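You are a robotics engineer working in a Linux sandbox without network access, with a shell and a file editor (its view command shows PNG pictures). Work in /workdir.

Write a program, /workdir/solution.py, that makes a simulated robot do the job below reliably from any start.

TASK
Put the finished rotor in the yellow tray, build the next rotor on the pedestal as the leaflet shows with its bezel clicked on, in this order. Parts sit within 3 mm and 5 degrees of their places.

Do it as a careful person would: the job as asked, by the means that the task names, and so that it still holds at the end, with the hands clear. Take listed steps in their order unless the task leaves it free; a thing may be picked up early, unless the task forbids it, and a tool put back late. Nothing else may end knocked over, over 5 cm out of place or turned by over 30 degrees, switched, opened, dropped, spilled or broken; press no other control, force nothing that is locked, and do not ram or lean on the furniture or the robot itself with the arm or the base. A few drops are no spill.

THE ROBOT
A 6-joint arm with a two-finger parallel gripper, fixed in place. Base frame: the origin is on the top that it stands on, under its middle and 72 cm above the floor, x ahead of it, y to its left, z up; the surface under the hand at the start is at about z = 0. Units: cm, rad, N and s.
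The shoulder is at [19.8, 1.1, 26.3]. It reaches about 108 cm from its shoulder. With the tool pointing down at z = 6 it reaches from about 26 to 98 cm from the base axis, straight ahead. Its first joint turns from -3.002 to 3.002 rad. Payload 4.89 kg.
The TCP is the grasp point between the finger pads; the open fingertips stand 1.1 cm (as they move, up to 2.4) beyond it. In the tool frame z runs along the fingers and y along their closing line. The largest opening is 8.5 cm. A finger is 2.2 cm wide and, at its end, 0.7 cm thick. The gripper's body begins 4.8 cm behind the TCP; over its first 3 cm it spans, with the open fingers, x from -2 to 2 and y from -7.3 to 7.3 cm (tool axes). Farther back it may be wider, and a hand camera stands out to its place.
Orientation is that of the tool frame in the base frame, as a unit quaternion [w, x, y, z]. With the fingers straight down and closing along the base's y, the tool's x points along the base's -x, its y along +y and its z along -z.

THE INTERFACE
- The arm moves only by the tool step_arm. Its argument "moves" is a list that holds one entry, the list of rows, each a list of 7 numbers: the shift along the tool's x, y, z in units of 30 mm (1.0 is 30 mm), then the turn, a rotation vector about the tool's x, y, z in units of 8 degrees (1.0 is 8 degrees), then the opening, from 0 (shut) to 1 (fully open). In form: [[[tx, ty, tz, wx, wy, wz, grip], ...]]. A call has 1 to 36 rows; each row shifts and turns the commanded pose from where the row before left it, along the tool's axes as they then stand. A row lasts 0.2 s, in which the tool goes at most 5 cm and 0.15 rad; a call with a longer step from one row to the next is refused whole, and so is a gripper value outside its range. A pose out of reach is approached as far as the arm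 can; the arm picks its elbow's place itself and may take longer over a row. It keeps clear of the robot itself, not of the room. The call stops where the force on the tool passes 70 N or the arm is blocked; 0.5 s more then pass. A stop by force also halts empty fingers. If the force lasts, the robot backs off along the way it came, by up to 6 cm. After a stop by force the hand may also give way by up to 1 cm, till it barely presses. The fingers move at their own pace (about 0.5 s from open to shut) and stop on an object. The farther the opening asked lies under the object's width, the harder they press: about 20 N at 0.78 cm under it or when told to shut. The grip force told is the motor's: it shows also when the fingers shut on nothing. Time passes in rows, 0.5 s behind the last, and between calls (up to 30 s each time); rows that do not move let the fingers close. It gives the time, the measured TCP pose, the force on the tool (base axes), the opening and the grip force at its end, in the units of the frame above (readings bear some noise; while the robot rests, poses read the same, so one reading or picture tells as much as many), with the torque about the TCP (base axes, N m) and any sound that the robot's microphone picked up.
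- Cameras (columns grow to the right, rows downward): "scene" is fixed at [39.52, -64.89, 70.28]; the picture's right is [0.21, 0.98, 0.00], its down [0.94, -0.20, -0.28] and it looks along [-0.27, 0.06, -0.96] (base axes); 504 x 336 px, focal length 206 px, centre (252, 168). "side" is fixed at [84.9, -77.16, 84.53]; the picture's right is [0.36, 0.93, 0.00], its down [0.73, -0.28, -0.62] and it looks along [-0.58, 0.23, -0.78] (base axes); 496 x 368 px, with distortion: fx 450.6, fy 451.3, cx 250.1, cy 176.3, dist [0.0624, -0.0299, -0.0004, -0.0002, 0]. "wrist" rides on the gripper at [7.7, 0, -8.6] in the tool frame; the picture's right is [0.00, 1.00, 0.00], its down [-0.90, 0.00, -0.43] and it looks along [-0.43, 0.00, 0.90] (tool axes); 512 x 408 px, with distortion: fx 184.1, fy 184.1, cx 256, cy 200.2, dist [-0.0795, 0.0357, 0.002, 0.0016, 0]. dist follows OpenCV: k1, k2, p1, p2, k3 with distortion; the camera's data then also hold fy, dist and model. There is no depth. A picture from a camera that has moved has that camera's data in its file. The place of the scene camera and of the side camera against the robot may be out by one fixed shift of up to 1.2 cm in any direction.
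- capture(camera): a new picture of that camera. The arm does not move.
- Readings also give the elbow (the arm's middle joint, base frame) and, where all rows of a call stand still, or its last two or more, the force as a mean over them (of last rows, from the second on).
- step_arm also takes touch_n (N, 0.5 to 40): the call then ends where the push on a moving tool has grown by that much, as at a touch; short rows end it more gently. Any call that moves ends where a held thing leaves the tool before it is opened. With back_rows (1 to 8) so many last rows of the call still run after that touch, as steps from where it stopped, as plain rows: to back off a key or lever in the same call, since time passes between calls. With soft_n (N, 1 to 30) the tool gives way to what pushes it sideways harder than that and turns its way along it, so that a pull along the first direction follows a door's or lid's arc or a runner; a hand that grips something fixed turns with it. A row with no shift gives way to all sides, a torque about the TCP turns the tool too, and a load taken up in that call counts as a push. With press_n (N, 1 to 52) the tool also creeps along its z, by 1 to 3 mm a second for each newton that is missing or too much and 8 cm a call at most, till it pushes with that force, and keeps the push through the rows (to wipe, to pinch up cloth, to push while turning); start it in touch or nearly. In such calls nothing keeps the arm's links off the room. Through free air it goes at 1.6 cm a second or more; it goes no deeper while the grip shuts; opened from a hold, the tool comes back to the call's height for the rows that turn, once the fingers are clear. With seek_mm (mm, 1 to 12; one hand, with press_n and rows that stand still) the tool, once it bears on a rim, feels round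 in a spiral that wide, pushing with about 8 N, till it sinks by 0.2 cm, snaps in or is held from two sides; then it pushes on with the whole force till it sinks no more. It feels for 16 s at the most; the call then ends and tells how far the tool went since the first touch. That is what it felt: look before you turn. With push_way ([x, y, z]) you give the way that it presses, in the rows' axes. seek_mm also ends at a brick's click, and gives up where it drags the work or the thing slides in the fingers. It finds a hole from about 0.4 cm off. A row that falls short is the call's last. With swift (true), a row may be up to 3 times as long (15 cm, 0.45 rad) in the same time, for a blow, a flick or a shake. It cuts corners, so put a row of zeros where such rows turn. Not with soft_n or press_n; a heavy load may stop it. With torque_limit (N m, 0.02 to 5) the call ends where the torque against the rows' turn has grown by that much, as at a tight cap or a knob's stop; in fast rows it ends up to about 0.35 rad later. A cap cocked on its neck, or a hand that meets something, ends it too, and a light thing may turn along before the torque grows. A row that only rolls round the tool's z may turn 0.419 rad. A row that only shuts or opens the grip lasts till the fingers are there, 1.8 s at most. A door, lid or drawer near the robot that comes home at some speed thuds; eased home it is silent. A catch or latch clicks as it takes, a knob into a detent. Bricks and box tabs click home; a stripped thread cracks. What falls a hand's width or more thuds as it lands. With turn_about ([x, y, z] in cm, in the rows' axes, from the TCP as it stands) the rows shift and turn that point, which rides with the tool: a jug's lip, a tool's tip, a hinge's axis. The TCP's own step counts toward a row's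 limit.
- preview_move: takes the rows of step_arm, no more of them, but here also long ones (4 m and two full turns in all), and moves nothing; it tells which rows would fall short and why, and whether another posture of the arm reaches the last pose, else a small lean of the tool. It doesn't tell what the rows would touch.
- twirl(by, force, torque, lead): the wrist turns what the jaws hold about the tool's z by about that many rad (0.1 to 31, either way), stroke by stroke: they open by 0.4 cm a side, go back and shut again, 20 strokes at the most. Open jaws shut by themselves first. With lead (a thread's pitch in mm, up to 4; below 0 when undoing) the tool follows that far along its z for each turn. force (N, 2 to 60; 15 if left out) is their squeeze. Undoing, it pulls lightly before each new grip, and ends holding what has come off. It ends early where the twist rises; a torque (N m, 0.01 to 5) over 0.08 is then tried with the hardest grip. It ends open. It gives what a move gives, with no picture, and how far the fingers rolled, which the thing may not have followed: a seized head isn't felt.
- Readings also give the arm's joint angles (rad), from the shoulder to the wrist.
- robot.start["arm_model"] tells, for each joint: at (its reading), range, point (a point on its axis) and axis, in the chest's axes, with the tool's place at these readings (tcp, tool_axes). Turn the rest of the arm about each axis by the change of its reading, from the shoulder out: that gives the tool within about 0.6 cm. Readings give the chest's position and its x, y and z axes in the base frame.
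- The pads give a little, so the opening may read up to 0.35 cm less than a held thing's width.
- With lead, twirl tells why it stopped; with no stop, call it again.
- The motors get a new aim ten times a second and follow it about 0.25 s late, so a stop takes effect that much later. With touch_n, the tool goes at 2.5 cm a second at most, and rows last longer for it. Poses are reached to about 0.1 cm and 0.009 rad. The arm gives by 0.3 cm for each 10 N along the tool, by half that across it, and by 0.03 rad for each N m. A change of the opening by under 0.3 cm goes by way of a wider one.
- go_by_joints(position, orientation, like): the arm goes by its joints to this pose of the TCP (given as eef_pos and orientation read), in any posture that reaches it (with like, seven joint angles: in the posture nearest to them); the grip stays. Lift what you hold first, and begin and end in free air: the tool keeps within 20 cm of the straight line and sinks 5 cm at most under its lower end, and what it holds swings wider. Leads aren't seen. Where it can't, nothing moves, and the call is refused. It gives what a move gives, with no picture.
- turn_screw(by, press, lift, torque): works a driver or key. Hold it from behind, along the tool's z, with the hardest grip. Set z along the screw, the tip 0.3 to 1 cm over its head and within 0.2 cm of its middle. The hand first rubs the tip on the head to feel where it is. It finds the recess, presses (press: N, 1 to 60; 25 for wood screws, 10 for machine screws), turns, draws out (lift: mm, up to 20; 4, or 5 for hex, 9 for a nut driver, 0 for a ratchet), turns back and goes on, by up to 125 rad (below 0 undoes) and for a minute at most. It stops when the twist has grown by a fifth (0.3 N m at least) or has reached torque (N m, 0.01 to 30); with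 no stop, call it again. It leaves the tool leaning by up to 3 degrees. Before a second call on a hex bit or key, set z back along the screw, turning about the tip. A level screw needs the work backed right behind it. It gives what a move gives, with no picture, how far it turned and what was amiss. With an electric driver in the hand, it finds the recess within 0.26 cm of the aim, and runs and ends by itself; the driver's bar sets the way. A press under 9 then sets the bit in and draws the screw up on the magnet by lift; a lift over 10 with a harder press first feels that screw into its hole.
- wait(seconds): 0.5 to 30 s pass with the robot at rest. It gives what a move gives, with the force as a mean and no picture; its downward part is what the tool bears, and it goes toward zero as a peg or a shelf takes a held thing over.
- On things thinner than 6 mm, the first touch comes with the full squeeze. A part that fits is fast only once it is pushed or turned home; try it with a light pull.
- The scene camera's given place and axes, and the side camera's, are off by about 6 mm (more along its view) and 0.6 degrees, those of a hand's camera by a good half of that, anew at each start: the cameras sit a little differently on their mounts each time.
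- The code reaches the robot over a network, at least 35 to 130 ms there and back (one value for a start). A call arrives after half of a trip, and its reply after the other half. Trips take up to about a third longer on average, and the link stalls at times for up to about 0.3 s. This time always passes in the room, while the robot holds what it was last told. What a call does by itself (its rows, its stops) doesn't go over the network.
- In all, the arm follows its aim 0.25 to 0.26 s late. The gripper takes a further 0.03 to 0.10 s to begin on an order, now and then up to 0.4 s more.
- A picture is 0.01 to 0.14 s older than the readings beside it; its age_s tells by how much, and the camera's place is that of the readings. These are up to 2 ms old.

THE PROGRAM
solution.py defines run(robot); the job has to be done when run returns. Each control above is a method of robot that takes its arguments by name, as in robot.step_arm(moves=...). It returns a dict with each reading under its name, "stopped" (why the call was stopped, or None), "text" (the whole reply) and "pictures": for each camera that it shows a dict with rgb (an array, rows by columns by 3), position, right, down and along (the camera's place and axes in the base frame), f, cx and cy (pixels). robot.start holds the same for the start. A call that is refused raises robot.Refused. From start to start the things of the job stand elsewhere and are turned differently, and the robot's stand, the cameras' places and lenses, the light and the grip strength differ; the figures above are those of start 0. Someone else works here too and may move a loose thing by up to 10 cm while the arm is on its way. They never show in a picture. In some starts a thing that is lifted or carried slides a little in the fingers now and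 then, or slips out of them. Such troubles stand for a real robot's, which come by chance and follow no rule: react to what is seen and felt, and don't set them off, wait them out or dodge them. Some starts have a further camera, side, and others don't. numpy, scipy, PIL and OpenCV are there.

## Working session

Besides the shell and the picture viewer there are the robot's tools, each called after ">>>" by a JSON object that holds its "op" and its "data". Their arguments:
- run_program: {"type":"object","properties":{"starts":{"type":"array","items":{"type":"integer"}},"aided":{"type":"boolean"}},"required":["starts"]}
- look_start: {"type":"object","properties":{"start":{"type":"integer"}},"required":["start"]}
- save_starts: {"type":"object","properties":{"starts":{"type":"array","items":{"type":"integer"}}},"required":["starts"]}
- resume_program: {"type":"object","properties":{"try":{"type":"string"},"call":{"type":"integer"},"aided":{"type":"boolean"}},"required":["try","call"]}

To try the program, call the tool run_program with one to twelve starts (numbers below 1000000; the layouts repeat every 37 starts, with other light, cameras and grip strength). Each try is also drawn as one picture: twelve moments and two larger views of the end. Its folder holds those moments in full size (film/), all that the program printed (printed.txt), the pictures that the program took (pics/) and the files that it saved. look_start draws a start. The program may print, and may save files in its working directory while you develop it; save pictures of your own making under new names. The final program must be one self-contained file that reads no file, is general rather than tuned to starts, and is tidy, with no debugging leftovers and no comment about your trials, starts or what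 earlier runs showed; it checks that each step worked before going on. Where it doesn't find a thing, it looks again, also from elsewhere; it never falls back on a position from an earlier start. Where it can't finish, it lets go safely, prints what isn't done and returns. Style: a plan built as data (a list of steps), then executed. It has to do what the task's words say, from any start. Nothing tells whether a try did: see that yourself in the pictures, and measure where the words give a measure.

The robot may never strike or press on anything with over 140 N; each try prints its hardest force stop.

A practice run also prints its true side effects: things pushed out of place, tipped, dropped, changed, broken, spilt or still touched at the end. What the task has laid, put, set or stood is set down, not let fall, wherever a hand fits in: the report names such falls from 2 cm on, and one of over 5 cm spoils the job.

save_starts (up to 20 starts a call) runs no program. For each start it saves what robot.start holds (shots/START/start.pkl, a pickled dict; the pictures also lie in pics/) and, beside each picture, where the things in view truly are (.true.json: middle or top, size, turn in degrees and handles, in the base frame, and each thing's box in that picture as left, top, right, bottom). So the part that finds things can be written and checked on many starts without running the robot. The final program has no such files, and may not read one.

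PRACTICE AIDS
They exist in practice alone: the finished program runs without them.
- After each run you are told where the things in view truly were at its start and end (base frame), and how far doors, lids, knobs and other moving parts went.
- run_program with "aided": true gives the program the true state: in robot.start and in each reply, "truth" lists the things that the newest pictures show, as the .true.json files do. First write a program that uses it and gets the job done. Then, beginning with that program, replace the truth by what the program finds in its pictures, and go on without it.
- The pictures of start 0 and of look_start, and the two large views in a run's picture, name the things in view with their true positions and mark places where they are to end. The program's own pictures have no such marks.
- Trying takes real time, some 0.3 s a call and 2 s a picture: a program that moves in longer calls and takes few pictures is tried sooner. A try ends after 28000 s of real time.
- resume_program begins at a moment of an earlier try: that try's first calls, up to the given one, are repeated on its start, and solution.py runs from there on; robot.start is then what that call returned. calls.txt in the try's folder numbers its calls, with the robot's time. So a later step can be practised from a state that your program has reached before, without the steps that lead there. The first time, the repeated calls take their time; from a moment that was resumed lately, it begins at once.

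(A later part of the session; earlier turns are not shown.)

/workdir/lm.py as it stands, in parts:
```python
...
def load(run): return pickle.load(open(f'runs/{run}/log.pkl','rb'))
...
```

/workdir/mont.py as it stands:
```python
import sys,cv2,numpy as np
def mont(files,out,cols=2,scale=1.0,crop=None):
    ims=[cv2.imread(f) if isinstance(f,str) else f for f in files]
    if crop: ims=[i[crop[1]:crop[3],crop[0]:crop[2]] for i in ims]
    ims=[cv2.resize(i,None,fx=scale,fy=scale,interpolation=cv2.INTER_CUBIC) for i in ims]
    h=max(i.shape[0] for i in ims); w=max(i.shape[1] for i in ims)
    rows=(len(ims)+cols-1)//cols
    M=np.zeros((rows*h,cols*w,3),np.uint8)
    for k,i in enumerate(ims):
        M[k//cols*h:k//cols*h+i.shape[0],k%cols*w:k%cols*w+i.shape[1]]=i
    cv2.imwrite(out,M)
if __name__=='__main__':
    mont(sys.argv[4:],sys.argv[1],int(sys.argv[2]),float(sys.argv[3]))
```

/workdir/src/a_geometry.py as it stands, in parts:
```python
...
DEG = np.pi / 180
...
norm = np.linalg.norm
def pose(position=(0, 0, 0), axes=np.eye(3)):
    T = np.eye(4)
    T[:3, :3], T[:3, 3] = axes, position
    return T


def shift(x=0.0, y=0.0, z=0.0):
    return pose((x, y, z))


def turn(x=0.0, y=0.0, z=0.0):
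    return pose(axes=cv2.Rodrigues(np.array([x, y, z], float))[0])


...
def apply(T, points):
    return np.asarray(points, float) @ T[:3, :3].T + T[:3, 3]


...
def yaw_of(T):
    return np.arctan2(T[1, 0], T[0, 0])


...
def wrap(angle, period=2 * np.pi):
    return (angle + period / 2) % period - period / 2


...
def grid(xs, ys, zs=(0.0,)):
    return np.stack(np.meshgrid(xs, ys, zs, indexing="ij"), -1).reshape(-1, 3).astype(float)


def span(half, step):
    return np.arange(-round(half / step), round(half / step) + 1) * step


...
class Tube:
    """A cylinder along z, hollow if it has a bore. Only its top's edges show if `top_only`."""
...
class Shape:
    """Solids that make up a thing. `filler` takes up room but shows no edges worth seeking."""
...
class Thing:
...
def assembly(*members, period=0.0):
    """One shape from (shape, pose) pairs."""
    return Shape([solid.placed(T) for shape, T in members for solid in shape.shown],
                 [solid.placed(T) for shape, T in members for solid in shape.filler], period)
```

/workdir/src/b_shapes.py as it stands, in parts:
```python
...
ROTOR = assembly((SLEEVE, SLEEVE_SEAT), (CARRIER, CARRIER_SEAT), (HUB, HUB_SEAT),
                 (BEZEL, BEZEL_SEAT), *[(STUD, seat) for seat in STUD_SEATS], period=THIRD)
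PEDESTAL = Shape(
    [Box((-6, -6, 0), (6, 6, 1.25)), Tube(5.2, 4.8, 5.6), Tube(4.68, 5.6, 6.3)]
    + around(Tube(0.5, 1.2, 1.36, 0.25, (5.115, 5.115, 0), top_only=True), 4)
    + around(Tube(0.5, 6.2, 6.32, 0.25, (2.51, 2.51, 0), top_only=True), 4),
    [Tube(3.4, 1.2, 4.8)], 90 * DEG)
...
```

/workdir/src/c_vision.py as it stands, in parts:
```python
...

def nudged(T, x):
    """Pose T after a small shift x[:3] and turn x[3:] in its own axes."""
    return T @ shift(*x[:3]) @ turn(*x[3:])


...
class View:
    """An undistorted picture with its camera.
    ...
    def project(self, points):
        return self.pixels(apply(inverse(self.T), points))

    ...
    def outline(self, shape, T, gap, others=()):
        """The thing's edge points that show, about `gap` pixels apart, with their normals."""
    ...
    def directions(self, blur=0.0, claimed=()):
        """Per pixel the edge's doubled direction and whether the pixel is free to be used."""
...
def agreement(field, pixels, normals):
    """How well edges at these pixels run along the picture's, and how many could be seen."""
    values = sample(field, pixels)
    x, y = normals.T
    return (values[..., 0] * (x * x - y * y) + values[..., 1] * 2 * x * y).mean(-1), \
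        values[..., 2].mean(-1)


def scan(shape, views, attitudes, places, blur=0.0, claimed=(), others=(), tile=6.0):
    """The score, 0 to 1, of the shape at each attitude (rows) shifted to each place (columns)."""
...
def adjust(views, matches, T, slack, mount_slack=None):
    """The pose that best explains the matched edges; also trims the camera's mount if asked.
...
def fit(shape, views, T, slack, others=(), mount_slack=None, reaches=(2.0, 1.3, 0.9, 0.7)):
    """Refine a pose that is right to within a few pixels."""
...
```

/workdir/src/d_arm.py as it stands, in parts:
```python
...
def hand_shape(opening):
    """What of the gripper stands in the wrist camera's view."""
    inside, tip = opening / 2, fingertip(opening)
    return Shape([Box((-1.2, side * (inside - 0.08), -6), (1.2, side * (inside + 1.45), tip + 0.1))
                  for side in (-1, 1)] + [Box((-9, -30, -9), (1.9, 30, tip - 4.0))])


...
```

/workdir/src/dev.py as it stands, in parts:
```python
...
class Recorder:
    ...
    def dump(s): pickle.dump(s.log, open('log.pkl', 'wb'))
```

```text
stud [ 28.1 -43.   10.1] [-1.36  0.36  2.12  2.39  1.6  -0.27] 4.6
stud [ 18.5 -70.6   9.8] [-1.54  0.73  1.55  2.4   1.69  0.74] 5.2
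stud [ 16.5 -71.8  10. ] [-1.63  0.76  1.45  2.22  1.53 -1.08] 5.4
stud [ 17.  -72.3  10.1] [-1.6   0.81  1.31  2.03  1.58 -0.18] 4.1
hub [ 10.3 -57.1  10.5] [-1.68  0.47  2.01  2.62  1.68  0.7 ] 3.9
hub [  8.1 -57.6  10.8] [-1.79  0.48  1.94  2.44  1.53 -1.13] 5.1
hub [  9.  -60.   10.5] [-1.72  0.62  1.62  1.98  1.63 -0.2 ] 3.8
carrier [  0.9 -38.3  13.8] [-1.86  0.11  2.46  2.69  1.89  1.21] 4.6
carrier [  1.6 -38.4  13.5] [-1.81  0.14  2.47  2.72  1.94  1.26] 4.0
carrier [ -1.9 -39.1   9.9] [-1.86  0.29  2.43  2.79  1.99  1.4 ] 3.0
sleeve [ 25.6 -27.9  10.6] [-1.24  0.09  2.53  2.59  1.74  1.7 ] 5.0
sleeve [ 24.1 -28.3  10.6] [-1.32  0.07  2.53  2.56  1.69 -1.18] 8.2
sleeve [ 24.6 -29.8  10.4] [-1.34  0.17  2.36  2.26  1.66 -0.31] 3.7

start 4: the program ran to its end; ended at 178 s after 84 calls; force stops 0; side effects: none; picture: runs/022_start4/film.png
truly, at the start (base frame, cm): finished rotor middle [54.0, -26.8, 9.5], turned 180.0 degrees; yellow tray top [69.5, -23.9, 0.4], turned -98.0 degrees; aluminium sleeve middle [47.8, -9.7, 2.1], turned 139.0 degrees; moulded carrier middle [38.5, -29.2, 2.4], turned -130.0 degrees; drive stud middle [49.8, -41.4, 1.5], turned 8.0 degrees; drive stud middle [92.7, -17.2, 1.5], turned 118.0 degrees; drive stud middle [82.8, -24.2, 1.5], turned 41.0 degrees; steel hub middle [85.0, -49.8, 2.2], turned -15.0 degrees; tabbed bezel middle [87.3, -37.4, 1.4], turned -97.0 degrees; filter bowl middle [12.0, -37.8, 4.7], turned 180.0 degrees; leaflet middle [-5.0, -58.2, 13.3], turned 180.0 degrees; baffle nut middle [12.0, -24.8, 0.8], turned 180.0 degrees; leaflet middle [58.1, -56.6, 13.3], turned 176.0 degrees
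truly, at the end (base frame, cm): finished rotor middle [54.0, -26.8, 9.5], turned 180.0 degrees; yellow tray top [69.5, -23.9, 0.4], turned -98.0 degrees; aluminium sleeve middle [47.8, -9.7, 2.1], turned 139.0 degrees; moulded carrier middle [38.5, -29.2, 2.4], turned -130.0 degrees; drive stud middle [49.8, -41.4, 1.5], turned 8.0 degrees; drive stud middle [92.7, -17.2, 1.5], turned 118.0 degrees; drive stud middle [82.8, -24.2, 1.5], turned 41.0 degrees; steel hub middle [85.0, -49.8, 2.2], turned -15.0 degrees; tabbed bezel middle [87.3, -37.4, 1.4], turned -97.0 degrees; yellow tray middle [69.5, -23.9, 1.0], turned -98.0 degrees; baffle nut middle [12.0, -24.8, 0.8], turned 180.0 degrees
 52.8 -26.3  36.2] [-0.72  0.24  1.47  1.46  1.67 -0.35] 3.0
rotor [ 56.4 -15.   33.2] [-0.47  0.08  1.81  1.94  1.73  1.28] 4.6
rotor [ 47.8 -37.3  33.3] [-1.03  0.18  1.66  1.75  1.42 -2.08] 6.8
rotor [ 62.7 -31.9  34.1] [-0.71  0.41  1.32  1.66  1.59  2.96] 8.7
ped [ 55.3 -26.8  18.2] [-0.66  0.43  1.72  1.93  1.74 -0.65] 6.9
ped [ 54.  -22.3  17.4] [-0.59  0.27  2.09  2.51  1.78  0.96] 4.3
ped [ 49.8 -29.2  17.3] [-0.98  0.24  2.1   2.36  1.28 -1.5 ] 7.1
ped [ 58.4 -26.9  17.5] [-0.64  0.49  1.63  1.92  1.72  2.52] 8.4
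survey [ 34.1 -18.1  19. ] [-1.04 -0.2   2.43  2.11  1.5   0.52] 5.2
survey [ 33.7 -38.1  19. ] [-1.25  0.16  2.07  2.11  1.53  0.32] 3.4
survey [ 56.1 -37.9  19. ] [-0.89  0.48  1.63  2.01  1.49  0.67] 3.4
survey [ 56.2 -18.   19.2] [-0.65  0.27  1.93  2.12  1.47  0.92] 3.0
survey [ 77.8 -18.1  19.1] [-0.47  0.7   1.26  1.9   1.45  1.1 ] 3.2
survey [ 76.2 -38.1  19. ] [-0.7   0.86  0.97  1.75  1.47  0.86] 3.1
survey [ 92.8 -32.2  16.8] [-0.46  1.18  0.48  1.82  1.72  0.75] 3.0
survey [ 94.  -15.3  18.2] [-0.31  1.14  0.49  1.66  1.61  0.91] 2.7
bezel [ 87.2 -37.    9.8] [-0.58  1.22  0.52  1.74  1.56  0.72] 3.5
bezel [ 86.5 -37.6  10. ] [-0.6   1.16  0.65  1.84  1.53 -1.04] 4.5
bezel [ 86.4 -36.9  10. ] [-0.59  1.11  0.76  1.96  1.56 -0.16] 3.5
stud [ 50.  -39.4   9.7] [-0.91  0.52  1.96  2.6   1.68  0.71] 4.1
stud [ 48.8 -41.5  10.1] [-1.01  0.52  1.89  2.43  1.53 -1.13] 5.3
stud [ 50.1 -41.7  10. ] [-0.97  0.57  1.75  2.23  1.59 -0.21] 4.2
stud [ 91.8 -15.4   9.6] [-0.3   1.07  0.87  2.06  1.69  0.76] 5.3
stud [ 92.  -17.8  10.2] [-0.37  1.12  0.72  1.87  1.54 -1.04] 4.7
stud [ 93.  -17.3  10. ] [-0.35  1.3   0.35  1.55  1.58 -0.16] 4.0
stud [ 82.  -22.4   9.8] [-0.42  0.88  1.26  2.26  1.69  0.76] 3.3
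stud [ 82.1 -24.8  10.2] [-0.49  0.91  1.16  2.09  1.53 -1.06] 5.1
stud [ 83.2 -24.3  10. ] [-0.47  1.    0.95  1.85  1.59 -0.17] 3.7
hub [ 84.6 -48.   10.6] [-0.66  1.24  0.5   1.86  1.69  0.77] 3.9
hub [ 84.1 -49.6  10.7] [-0.72  1.34  0.27  1.65  1.54 -0.68] 5.9
hub [ 84.4 -48.9  10.6] [-0.7   1.28  0.41  1.76  1.59  0.21] 4.5
carrier [ 38.6 -27.   10.9] [-0.96  0.22  2.43  2.77  1.67  0.65] 6.3
carrier [ 37.7 -29.4  10.9] [-1.09  0.22  2.35  2.58  1.53 -1.23] 5.1
carrier [ 39.9 -30.4  10.6] [-0.99  0.36  2.07  2.17  1.64 -0.25] 3.8
sleeve [47.  -8.1 10.4] [-0.46  0.22  2.44  2.79  1.67  0.63] 3.7
sleeve [ 47.1 -10.1  10.7] [-0.59  0.2   2.38  2.6   1.53 -1.23] 4.9
sleeve [ 49.6 -10.2  10.5] [-0.5   0.34  2.1   2.18  1.64 -0.26] 3.8

start 12: the program ran to its end; ended at 170 s after 84 calls; force stops 0; side effects: none; picture: runs/022_start12/film.png
truly, at the start (base frame, cm): finished rotor middle [44.0, -26.8, 9.5], turned -180.0 degrees; yellow tray top [62.0, -21.4, 0.4], turned 54.0 degrees; aluminium sleeve middle [30.8, -41.3, 2.1], turned 91.0 degrees; moulded carrier middle [17.0, -45.6, 2.4], turned 44.0 degrees; drive stud middle [72.0, -36.4, 1.5], turned -89.0 degrees; drive stud middle [65.4, -38.1, 1.5], turned 77.0 degrees; drive stud middle [73.1, -45.7, 1.5], turned -25.0 degrees; steel hub middle [43.2, -42.2, 2.2], turned 175.0 degrees; tabbed bezel middle [82.6, -27.7, 1.4], turned -156.0 degrees; yellow tray middle [62.0, -21.4, 1.0], turned 54.0 degrees
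truly, at the end (base frame, cm): finished rotor middle [44.0, -26.8, 9.5], turned -180.0 degrees; yellow tray top [62.0, -21.4, 0.4], turned 54.0 degrees; aluminium sleeve middle [30.8, -41.3, 2.1], turned 91.0 degrees; moulded carrier middle [17.0, -45.6, 2.4], turned 44.0 degrees; drive stud middle [72.0, -36.4, 1.5], turned -89.0 degrees; drive stud middle [65.4, -38.1, 1.5], turned 77.0 degrees; drive stud middle [73.1, -45.7, 1.5], turned -25.0 degrees; steel hub middle [43.2, -42.2, 2.2], turned 175.0 degrees; tabbed bezel middle [82.6, -27.7, 1.4], turned -156.0 degrees; leaflet middle [48.0, -58.2, 13.3], turned 180.0 degrees; filter bowl middle [2.0, -37.8, 4.7], turned 180.0 degrees; yellow tray middle [62.0, -21.4, 1.0], turned 54.0 degrees
.7 -26.5  36.2] [-0.85  0.04  1.71  1.51  1.7  -0.51] 3.1
rotor [ 46.  -14.8  33. ] [-0.58 -0.18  2.06  1.95  1.73  1.14] 4.6
rotor [ 38.1 -37.5  33. ] [-1.2   0.04  1.81  1.74  1.45 -2.27] 6.3
rotor [ 52.9 -31.8  34.2] [-0.82  0.21  1.59  1.72  1.59  2.83] 8.7
ped [ 45.3 -26.8  18.3] [-0.78  0.25  1.98  2.03  1.76 -0.77] 6.3
ped [ 44.1 -22.4  17.5] [-0.74  0.08  2.34  2.6   1.76  0.82] 4.5
ped [ 39.8 -29.2  17.3] [-1.18  0.07  2.28  2.31  1.29 -1.71] 6.7
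ped [ 48.5 -26.9  17.4] [-0.75  0.31  1.92  2.04  1.74  2.41] 8.1
survey [ 24.1 -18.   19. ] [-1.36 -0.48  2.58  1.98  1.55  0.21] 5.0
survey [ 23.8 -37.9  19. ] [-1.47  0.05  2.19  2.11  1.56  0.1 ] 2.8
survey [ 46.3 -38.2  18.8] [-1.03  0.34  1.84  2.07  1.5   0.53] 3.3
survey [ 45.7 -18.   19.2] [-0.79  0.06  2.19  2.16  1.48  0.77] 3.0
survey [ 68.1 -17.9  18.8] [-0.53  0.5   1.61  2.04  1.46  1.03] 3.5
survey [ 66.  -38.3  19. ] [-0.79  0.65  1.34  1.91  1.48  0.78] 3.0
survey [ 86.  -37.9  18.8] [-0.62  1.22  0.29  1.43  1.46  0.94] 3.7
survey [ 86.  -18.2  19.2] [-0.42  0.91  0.88  1.74  1.45  1.14] 2.7
bezel [ 82.3 -27.2   9.8] [-0.51  0.95  1.06  2.01  1.57  0.7 ] 2.9
bezel [ 82.1 -28.2  10. ] [-0.53  0.94  1.09  2.05  1.53 -1.05] 4.3
bezel [ 82.9 -27.8   9.9] [-0.51  1.02  0.91  1.84  1.59 -0.16] 3.5
stud [ 71.5 -34.5   9.8] [-0.63  0.78  1.46  2.35  1.69  0.74] 3.2
stud [ 71.3 -36.7  10.3] [-0.7   0.8   1.36  2.17  1.53 -1.08] 4.3
stud [ 72.2 -36.6  10. ] [-0.68  0.86  1.21  1.99  1.59 -0.18] 3.4
stud [ 65.2 -36.2   9.9] [-0.7   0.69  1.63  2.44  1.68  0.74] 3.8
stud [ 64.6 -38.3  10. ] [-0.78  0.7   1.55  2.28  1.53 -1.09] 5.1
stud [ 65.7 -38.4  10.1] [-0.76  0.77  1.39  2.06  1.59 -0.18] 3.9
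stud [ 72.9 -43.8   9.7] [-0.71  0.89  1.23  2.25  1.69  0.75] 3.5
stud [ 72.3 -45.9  10.1] [-0.78  0.92  1.12  2.06  1.53 -1.05] 5.0
stud [ 73.5 -45.9  10.1] [-0.76  1.01  0.92  1.84  1.59 -0.16] 3.5
hub [ 43.3 -40.2  10.4] [-1.02  0.44  2.08  2.64  1.68  0.7 ] 3.9
hub [ 42.5 -42.3  10.9] [-1.12  0.44  2.    2.46  1.53 -1.14] 5.6
hub [ 44.4 -43.6  10.6] [-1.06  0.58  1.69  2.01  1.63 -0.2 ] 5.1
carrier [ 18.1 -44.3  10.7] [-1.55  0.28  2.33  2.74  1.67  0.65] 5.8
carrier [ 16.3 -45.2  11. ] [-1.66  0.27  2.27  2.56  1.53 -1.2 ] 5.1
carrier [ 18.  -47.1  10.8] [-1.53  0.41  1.99  2.17  1.71 -0.53] 3.4
sleeve [ 31.4 -39.6  10.4] [-1.23  0.31  2.31  2.75  1.68  0.66] 4.8
sleeve [ 30.  -41.2  10.7] [-1.35  0.3   2.23  2.55  1.52 -1.19] 5.0
sleeve [ 31.7 -42.9  10.5] [-1.27  0.44  1.94  2.12  1.64 -0.23] 3.6

start 20: the program ran to its end; ended at 167 s after 84 calls; force stops 0; side effects: none; picture: runs/022_start20/film.png
truly, at the start (base frame, cm): finished rotor middle [19.3, -57.1, 9.5], turned 135.0 degrees; yellow tray top [37.1, -67.2, 0.4], turned -135.0 degrees; aluminium sleeve middle [27.7, -39.2, 2.1], turned 36.0 degrees; moulded carrier middle [-3.7, -39.5, 2.4], turned 71.0 degrees; drive stud middle [23.8, -90.3, 1.5], turned 68.0 degrees; drive stud middle [21.5, -70.0, 1.5], turned -137.0 degrees; drive stud middle [9.2, -65.0, 1.5], turned -67.0 degrees; steel hub middle [4.9, -57.2, 2.2], turned -95.0 degrees; tabbed bezel middle [41.6, -87.2, 1.4], turned 89.0 degrees; leaflet middle [-6.5, -76.0, 13.3], turned 133.0 degrees; yellow tray middle [37.1, -67.2, 1.0], turned -135.0 degrees; filter bowl middle [-18.2, -35.2, 4.7], turned 135.0 degrees
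truly, at the end (base frame, cm): finished rotor middle [19.3, -57.1, 9.5], turned 135.0 degrees; yellow tray top [37.1, -67.2, 0.4], turned -135.0 degrees; aluminium sleeve middle [27.7, -39.2, 2.1], turned 36.0 degrees; moulded carrier middle [-3.7, -39.5, 2.4], turned 71.0 degrees; drive stud middle [23.8, -90.3, 1.5], turned 68.0 degrees; drive stud middle [21.5, -70.0, 1.5], turned -137.0 degrees; drive stud middle [9.2, -65.0, 1.5], turned -67.0 degrees; steel hub middle [4.9, -57.2, 2.2], turned -95.0 degrees; tabbed bezel middle [41.6, -87.2, 1.4], turned 89.0 degrees; yellow tray middle [37.1, -67.2, 1.0], turned -135.0 degrees; baffle nut middle [-9.0, -26.0, 0.8], turned 135.0 degrees
.6 -56.   36.2] [-1.53  0.32  1.37  1.45  1.69 -0.45] 2.8
rotor [ 28.8 -49.3  32.9] [-1.32  0.11  1.78  1.96  1.72  1.14] 4.2
rotor [  7.8 -61.   33.1] [-1.82  0.3   1.5   1.71  1.43 -2.15] 6.4
rotor [ 22.6 -66.7  34.1] [-1.52  0.5   1.19  1.61  1.59  2.87] 9.4
ped [ 20.2 -58.   18.4] [-1.48  0.5   1.6   1.88  1.75 -0.67] 6.3
ped [ 22.4 -53.9  17.4] [-1.43  0.33  2.01  2.5   1.77  0.91] 4.2
ped [ 14.8 -55.8  17.3] [-1.78  0.32  1.99  2.32  1.28 -1.52] 6.6
ped [ 22.5 -60.3  17.6] [-1.46  0.56  1.53  1.89  1.72  2.48] 8.1
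survey [ 11.3 -36.8  19. ] [-1.83 -0.09  2.33  2.13  1.52  0.52] 4.7
survey [  3.4 -49.   17. ] [-1.82  0.2   2.2   2.54  1.74  0.88] 2.6
survey [ 12.9 -66.5  19. ] [-1.7   0.56  1.49  1.96  1.49  0.65] 3.4
survey [ 26.8 -52.3  18.9] [-1.48  0.34  1.85  2.1   1.47  0.88] 2.8
survey [ 42.5 -67.9  19. ] [-1.29  0.78  1.12  1.84  1.46  1.06] 2.9
survey [ 26.9 -80.7  19.1] [-1.51  0.98  0.75  1.64  1.47  0.85] 2.7
survey [ 39.9 -87.6  16.9] [-1.33  1.18  0.48  1.88  1.64  0.32] 3.6
survey [ 53.8 -76.6  18.3] [-1.16  1.18  0.4   1.62  1.6   0.5 ] 3.0
bezel [ 43.8 -82.9  13.7] [-1.26  1.16  0.58  1.86  1.68  0.79] 2.9
bezel [ 39.1 -85.3  14.4] [-1.35  1.25  0.36  1.65  1.54 -0.69] 4.8
bezel [ 41.1 -86.1   9.9] [-1.33  1.33  0.33  1.73  1.56 -0.15] 3.1
stud [ 25.1 -88.8   9.8] [-1.48  1.18  0.64  1.95  1.69  0.76] 4.0
stud [ 23.  -89.9  10. ] [-1.54  1.29  0.4   1.71  1.53 -1.04] 4.8
stud [ 23.5 -89.2  10. ] [-1.53  1.21  0.57  1.85  1.56 -0.16] 4.1
stud [ 22.8 -68.4   9.7] [-1.48  0.71  1.6   2.44  1.69  0.74] 3.6
stud [ 20.7 -69.7  10.1] [-1.57  0.73  1.5   2.25  1.53 -1.08] 5.2
stud [ 21.7 -70.3  10. ] [-1.53  0.79  1.36  2.05  1.59 -0.18] 5.0
stud [ 10.6 -63.8   9.9] [-1.67  0.59  1.81  2.53  1.68  0.72] 4.2
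stud [  8.6 -64.4  10. ] [-1.76  0.61  1.73  2.36  1.53 -1.11] 5.3
stud [  9.2 -65.3  10. ] [-1.72  0.66  1.6   2.16  1.59 -0.2 ] 4.3
hub [  6.3 -56.   10.6] [-1.76  0.45  2.05  2.62  1.67  0.7 ] 3.4
hub [  4.3 -56.7  10.8] [-1.86  0.46  1.97  2.45  1.53 -1.14] 5.3
hub [  4.8 -59.1  10.5] [-1.8   0.61  1.65  1.99  1.62 -0.2 ] 3.8
carrier [  3.1 -38.7  13.9] [-1.79  0.11  2.46  2.69  1.89  1.22] 4.3
carrier [ -0.1 -39.1  10.2] [-1.85  0.26  2.48  2.9   1.93  1.16] 3.0
carrier [ -1.3 -41.8  10.3] [-1.84  0.35  2.17  2.31  1.96 -1.03] 5.1
sleeve [ 28.4 -37.4  10.5] [-1.29  0.25  2.4   2.78  1.67  0.64] 4.4
sleeve [ 26.9 -39.   10.6] [-1.41  0.24  2.33  2.58  1.53 -1.22] 4.6
sleeve [ 28.7 -40.8  10.5] [-1.32  0.38  2.04  2.15  1.64 -0.25] 3.5

start 32: the program ran to its end; ended at 162 s after 82 calls; force stops 0; side effects: none; picture: runs/022_start32/film.png
truly, at the start (base frame, cm): finished rotor middle [64.0, -26.8, 9.5], turned -180.0 degrees; yellow tray top [84.0, -20.2, 0.4], turned 0.0 degrees; aluminium sleeve middle [36.0, -16.7, 2.1], turned 89.0 degrees; moulded carrier middle [37.0, -37.1, 2.4], turned 108.0 degrees; drive stud middle [100.4, -11.1, 1.5], turned 8.0 degrees; drive stud middle [62.3, -14.4, 1.5], turned -45.0 degrees; drive stud middle [63.4, -41.2, 1.5], turned -126.0 degrees; steel hub middle [65.2, -19.1, 2.2], turned 166.0 degrees; tabbed bezel middle [102.1, -38.3, 1.4], turned 63.0 degrees; filter bowl middle [22.0, -37.8, 4.7], turned 180.0 degrees; leaflet middle [5.0, -58.2, 13.3], turned 180.0 degrees
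truly, at the end (base frame, cm): finished rotor middle [64.0, -26.8, 9.5], turned -180.0 degrees; yellow tray top [84.0, -20.2, 0.4], turned 0.0 degrees; aluminium sleeve middle [36.0, -16.7, 2.1], turned 89.0 degrees; moulded carrier middle [37.0, -37.1, 2.4], turned 108.0 degrees; drive stud middle [100.4, -11.1, 1.5], turned 8.0 degrees; drive stud middle [62.3, -14.4, 1.5], turned -45.0 degrees; drive stud middle [63.4, -41.2, 1.5], turned -126.0 degrees; steel hub middle [65.2, -19.1, 2.2], turned 166.0 degrees; tabbed bezel middle [102.1, -38.3, 1.4], turned 63.0 degrees; baffle nut middle [22.0, -24.8, 0.8], turned 180.0 degrees; filter bowl middle [22.0, -37.8, 4.7], turned 180.0 degrees
 62.9 -26.3  35.9] [-0.62  0.46  1.17  1.37  1.65 -0.29] 2.6
rotor [ 65.6 -14.6  33.2] [-0.4   0.28  1.56  1.88  1.73  1.31] 5.0
rotor [ 58.2 -37.4  33. ] [-0.89  0.36  1.42  1.72  1.42 -1.97] 7.3
rotor [ 70.7 -34.4  34.2] [-0.68  0.62  1.    1.54  1.56 -2.98] 4.0
ped [ 65.4 -26.8  18.3] [-0.58  0.62  1.4   1.8   1.71 -0.56] 5.2
ped [ 64.  -22.3  17.4] [-0.5   0.45  1.81  2.38  1.8   1.06] 4.5
ped [ 60.  -29.1  17.4] [-0.83  0.4   1.87  2.34  1.29 -1.34] 6.1
ped [ 68.3 -26.9  17.4] [-0.56  0.69  1.31  1.78  1.7   2.59] 8.6
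survey [ 44.2 -17.9  18.8] [-0.82  0.03  2.24  2.17  1.48  0.75] 5.0
survey [ 44.  -38.   19.2] [-1.07  0.3   1.89  2.08  1.51  0.5 ] 3.1
survey [ 65.8 -37.9  18.9] [-0.79  0.65  1.35  1.91  1.48  0.77] 3.4
survey [ 66.  -18.2  18.8] [-0.56  0.47  1.66  2.06  1.46  1.02] 3.2
survey [ 88.2 -17.9  19.1] [-0.41  0.98  0.76  1.68  1.45  1.15] 3.6
survey [ 85.8 -37.9  19.1] [-0.62  1.2   0.32  1.44  1.47  0.94] 3.3
survey [ 98.6 -31.9  15.2] [-0.43  1.28  0.4   2.04  1.74  0.42] 3.9
survey [ 98.1 -16.4  16.9] [-0.3   1.16  0.55  1.92  1.62  0.21] 2.8
bezel [ 97.8 -32.9  12.6] [-0.44  1.33  0.34  1.97  1.72  0.43] 3.1
bezel [ 94.7 -39.2  12.6] [-0.62  1.24  0.53  2.07  1.31 -0.73] 5.2
bezel [ 94.9 -35.4  12.2] [-0.54  1.14  0.79  2.36  1.5  -0.15] 3.7
stud [99.4 -9.7  9.7] [-0.22  1.35  0.3   1.77  1.69  0.77] 4.3
stud [ 96.6 -14.8  13.8] [-0.36  1.17  0.57  1.83  1.38 -1.11] 4.9
stud [ 96.8 -10.6  14.3] [-0.27  1.19  0.49  1.76  1.56 -0.15] 4.5
stud [ 61.5 -12.8   9.9] [-0.42  0.48  2.02  2.63  1.68  0.7 ] 4.3
stud [ 61.6 -14.7  10.1] [-0.51  0.48  1.95  2.45  1.53 -1.13] 5.5
stud [ 62.7 -14.4  10. ] [-0.47  0.54  1.83  2.27  1.6  -0.22] 4.0
stud [ 63.2 -39.3   9.8] [-0.76  0.69  1.63  2.44  1.68  0.74] 5.7
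stud [ 62.6 -41.5  10. ] [-0.84  0.71  1.54  2.26  1.53 -1.09] 5.4
stud [ 63.6 -41.4  10.1] [-0.81  0.77  1.4   2.07  1.59 -0.18] 4.8
hub [ 65.1 -17.2  10.4] [-0.44  0.56  1.84  2.48  1.72  1.09] 5.7
hub [ 60.6 -21.9  19.6] [-0.63  0.35  1.83  2.2   1.52 -1.19] 6.5
hub [ 63.9 -18.9  15.6] [-0.53  0.5   1.7   2.1   1.6  -0.22] 4.1
carrier [ 37.4 -35.2  10.6] [-1.08  0.3   2.3   2.74  1.67  0.66] 6.4
carrier [ 36.2 -37.1  11.1] [-1.19  0.3   2.22  2.54  1.53 -1.19] 4.7
carrier [ 38.2 -38.5  10.7] [-1.11  0.44  1.93  2.1   1.64 -0.23] 3.7
sleeve [ 35.9 -16.2  10.9] [-0.91  0.03  2.57  2.59  1.57  0.48] 3.2
sleeve [ 35.3 -17.4  10.4] [-0.97  0.04  2.59  2.62  1.53 -1.69] 5.5
sleeve [ 37.6 -17.6  10.5] [-0.83  0.18  2.33  2.26  1.65 -0.32] 3.9
```

```bash
cd /workdir; grep -h -e '!' -e 'no place' runs/022_*/printed.txt; cat > dv.py <<'E'
import glob, pickle, json, sys, time, os
src=''.join(open(f).read() for f in sorted(glob.glob('/workdir/src/[a-f]_*.py')))
exec(compile(src,'SRC','exec'))
from mont import mont
np.set_printoptions(suppress=True,linewidth=180,precision=3)
def loadrun(run, mount=None, only=None):
    d=glob.glob(f'runs/{run}')[0]; log=pickle.load(open(d+'/log.pkl','rb'))
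    files=[f for f in sorted(glob.glob(d+'/pics/*.png'),key=lambda f:int(os.path.basename(f).split('_')[0])) if not os.path.basename(f).startswith('000')]
    files=files[-len(log):]
    mount=np.zeros(6) if mount is None else mount; V=[]
    for e,f in zip(log,files):
        if only and not only(e): continue
        pic=dict(e['pic'],rgb=cv2.imread(f)[:,:,::-1]); w,*xyz=e['orientation']
        T=pose(e['eef_pos'],Rotation.from_quat([*xyz,w]).as_matrix())
        v=View(pic,mount,[Thing(hand_shape(e['opening']),T)]) if e['cam']=='wrist' else View(pic)
        v.tag=e['tag']; v.truth=e['truth']; v.tool=T; v.file=f; v.call=e.get('call'); V.append(v)
    return V
def truths(V):
    TT={}
    for v in V:
        for t in v.truth or []:
            if 'centre' in t: TT[(t['name'],round(t['centre'][0]/3),round(t['centre'][1]/3))]=t
    return lambda n:[t for t in TT.values() if n in t['name']]
def draw(v,things,k=3,crop=None,others=(),gamma=0.7):
    im=cv2.resize(v.rgb[:,:,::-1],None,fx=k,fy=k,interpolation=cv2.INTER_CUBIC); im=(255*(im/255.)**gamma).astype(np.uint8)
    for shape,T in things:
        P,n=v.outline(shape,T,2.0,[*v.hand,*others])
        for u in v.project(apply(T,P)):
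            u=(u+0.5)*k-0.5
            if abs(u).max()<5000: cv2.circle(im,(int(round(u[0])),int(round(u[1]))),1 if k>2 else 0,(0,0,255),-1)
    if crop:
        shape,T=things[0]; c=(v.project(apply(T,shape.centre))*k).astype(int); h=int(crop*k)
        im=cv2.getRectSubPix(im,(2*h,2*h),(float(c[0]),float(c[1])))
    return im
def bgr(v): return v.rgb[:,:,::-1].copy()
E
python -c "
from dv import *
V=loadrun('022_start34'); print(len(V)); mont([bgr(v) for v in V[:19]],'tmp/m.png',5,0.75)
"; cat runs/022_start34/pics/$(ls runs/022_start34/pics | sed -n 9p)
```

```text
40
{"position": [48.94, -27.86, 42.42], "right": [0.3357, 0.9419, 0.0017], "down": [0.909, -0.3245, 0.2616], "along": [0.247, -0.0863, -0.9652], "f": 184.1, "cx": 256.0, "cy": 200.2, "fy": 184.1, "dist": [-0.0795, 0.0357, 0.002, 0.0016, 0], "model": "radial", "age_s": 0.1}
```

View /workdir/tmp/m.png

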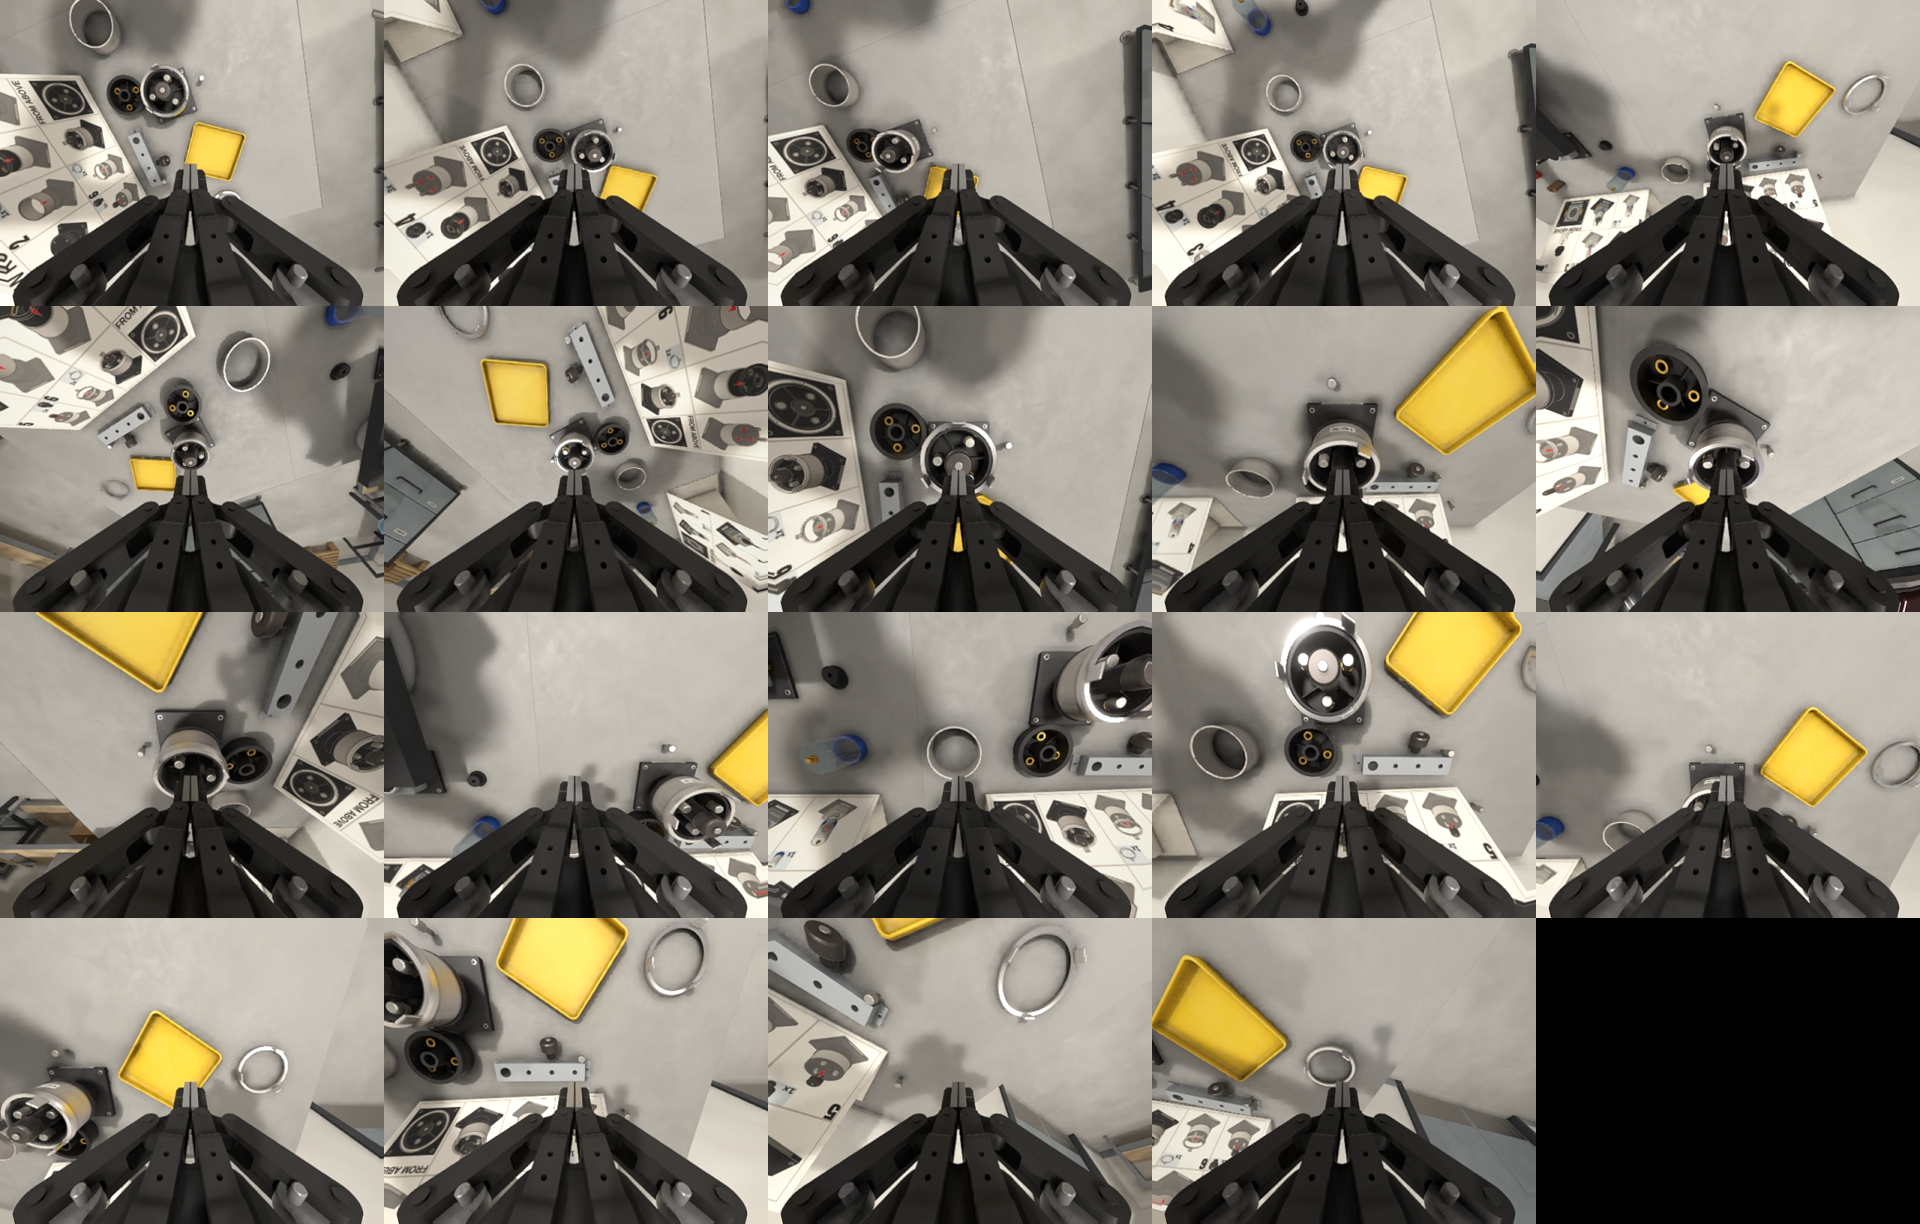

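```bash
cd /workdir; cat >> src/c_vision.py <<'E'
def trim_mount(shape, views, T, slack):
    """Find the camera's error of place from views of one thing, however far each is off."""
    shifts = grid(span(14, 1), span(14, 1))[:, None, :2]
    matches = []
    for view in views:
        points, normals = view.outline(shape, T, 3.0, view.hand)
        pixels = view.project(apply(T, points)) + shifts
        best = agreement(view.directions(0.7), pixels, normals)[0].argmax()
        matches.append((points, normals, pixels[best], np.ones(len(points))))
    return adjust(views, matches, T, np.array(slack), MOUNT_SLACK)


E
sed -i 's/^def nudged/MOUNT_SLACK = np.array([0.5, 0.5, 0.5, 0.01, 0.01, 0.01])\n\n\ndef nudged/' src/c_vision.py
cat > t2.py <<'E'
from dv import *
RUNS=sorted(os.path.basename(d) for d in glob.glob('runs/02[12]_*'))
STATION=assembly((PEDESTAL,pose()),(ROTOR,pose()),period=2*np.pi)
ROUND=Shape([s for s in STATION.shown if isinstance(s,Tube) and not s.at[:2].any()],[Tube(4.9,5.6,9)])
LEVEL=(1,1,0.001,0.0001,0.0001,0.1)
out={}
for run in RUNS:
    V=loadrun(run); g=truths(V); tg=lambda t:[v for v in V if v.tag==t]
    t0=time.time(); tray=np.array([*g('tray')[0]['centre'][:2],0]); rot=g('rotor')[0]
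    P=tray+grid(span(32,0.8),span(32,0.8)); S=scan(ROUND,tg('first'),[pose()],P,blur=1.0,tile=12)[0]; p=P[S.argmax()]
    second=S[norm(P-p,axis=1)>4].max()
    T=shift(*p); vs=tg('first')+tg('rotor')
    T=trim_mount(ROUND,vs,T,LEVEL); T=fit(ROUND,vs,T,LEVEL,mount_slack=MOUNT_SLACK,reaches=(2,1.3))
    A=[shift(*T[:3,3])@turn(z=a) for a in span(180,4)[1:]*DEG]; S2=scan(STATION,tg('rotor'),A,np.zeros((1,3)))[:,0]; T=A[S2.argmax()]
    sec=S2[abs(wrap(span(180,4)[1:]*DEG-yaw_of(T)))>15*DEG].max()
    T=fit(STATION,vs,T,LEVEL,mount_slack=MOUNT_SLACK); m1=V[0].mount.copy(); T1=T
    T=fit(STATION,vs+tg('ped'),T,LEVEL,mount_slack=MOUNT_SLACK)
    print(run,f'{S.max():.2f}/{second:.2f} yaw {S2.max():.3f}/{sec:.3f}',(T1[:2,3]-rot['centre'][:2]),(T[:2,3]-rot['centre'][:2]),round(wrap(yaw_of(T)-(rot['yaw']+90)*DEG)/DEG,1),V[0].mount*[1,1,1,57,57,57],(m1-V[0].mount)[:3],round(time.time()-t0,1))
    out[run]=(V[0].mount.copy(),T)
pickle.dump(out,open('tmp/cal.pkl','wb'))
mont([draw(v,[(STATION,T)],4,70) for v in tg('ped')]+[draw(v,[(STATION,T)],4,70) for v in tg('rotor')[:2]],'tmp/m.png',3)
E
python t2.py
```

```text
021_start29 0.62/0.24 yaw 0.538/0.455 [-0.105  0.092] [-0.107  0.086] 0.0 [ 0.379  0.173  0.236 -0.035 -0.396  0.224] [ 0.067 -0.041  0.021] 7.4
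021_start7 0.58/0.25 yaw 0.531/0.462 [-0.055  0.081] [-0.061  0.091] -0.1 [-0.055 -0.347 -0.392  0.039  0.202  0.067] [-0.052 -0.042 -0.007] 7.3
022_start0 0.58/0.24 yaw 0.566/0.487 [-0.002  0.002] [0.016 0.002] 0.1 [-0.338 -0.542 -0.799 -0.239  0.111  0.123] [0.087 0.037 0.017] 7.0
022_start11 0.63/0.30 yaw 0.502/0.439 [-0.064 -0.014] [-0.074 -0.025] 0.0 [-0.052 -0.167  0.584 -0.045  0.184  0.445] [-0.131 -0.008  0.017] 7.2
022_start12 0.57/0.21 yaw 0.533/0.458 [-0.134  0.026] [-0.112  0.016] 0.0 [-0.04   0.168 -0.233 -0.087  0.21   0.421] [0.095 0.04  0.067] 7.7
022_start18 0.63/0.25 yaw 0.557/0.467 [0.022 0.101] [0.019 0.091] 0.2 [ 0.189 -0.265  0.186 -0.429  0.164 -0.232] [-0.01  -0.043  0.038] 7.0
022_start20 0.54/0.27 yaw 0.558/0.463 [-0.118  0.004] [-0.111 -0.022] 0.1 [-0.217 -0.23   0.797  0.007 -0.032 -0.11 ] [0.108 0.054 0.048] 7.4
022_start26 0.53/0.22 yaw 0.556/0.475 [-0.034  0.08 ] [-0.04   0.091] -0.0 [ 0.036 -0.289 -0.752 -0.116 -0.289 -0.087] [0.169 0.074 0.072] 7.7
022_start32 0.61/0.32 yaw 0.462/0.409 [ 0.04  -0.007] [0.046 0.013] -0.2 [0.155 0.003 1.086 0.001 0.129 0.447] [-0.13  -0.067 -0.042] 7.3
022_start34 0.57/0.27 yaw 0.541/0.463 [0.028 0.151] [0.014 0.113] -0.0 [ 0.08   0.089 -0.243  0.08   0.476 -0.195] [ 0.059 -0.063  0.048] 6.8
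022_start4 0.53/0.25 yaw 0.543/0.478 [-0.035 -0.047] [-0.043 -0.05 ] 0.1 [-0.123 -0.076 -0.244 -0.313  0.199 -0.203] [ 0.041 -0.006  0.046] 7.5
022_start8 0.58/0.28 yaw 0.516/0.441 [ 0.062 -0.067] [ 0.05  -0.059] 0.0 [-0.25   0.15   0.331 -0.481  0.273  0.32 ] [-0.024 -0.084  0.021] 7.4
```

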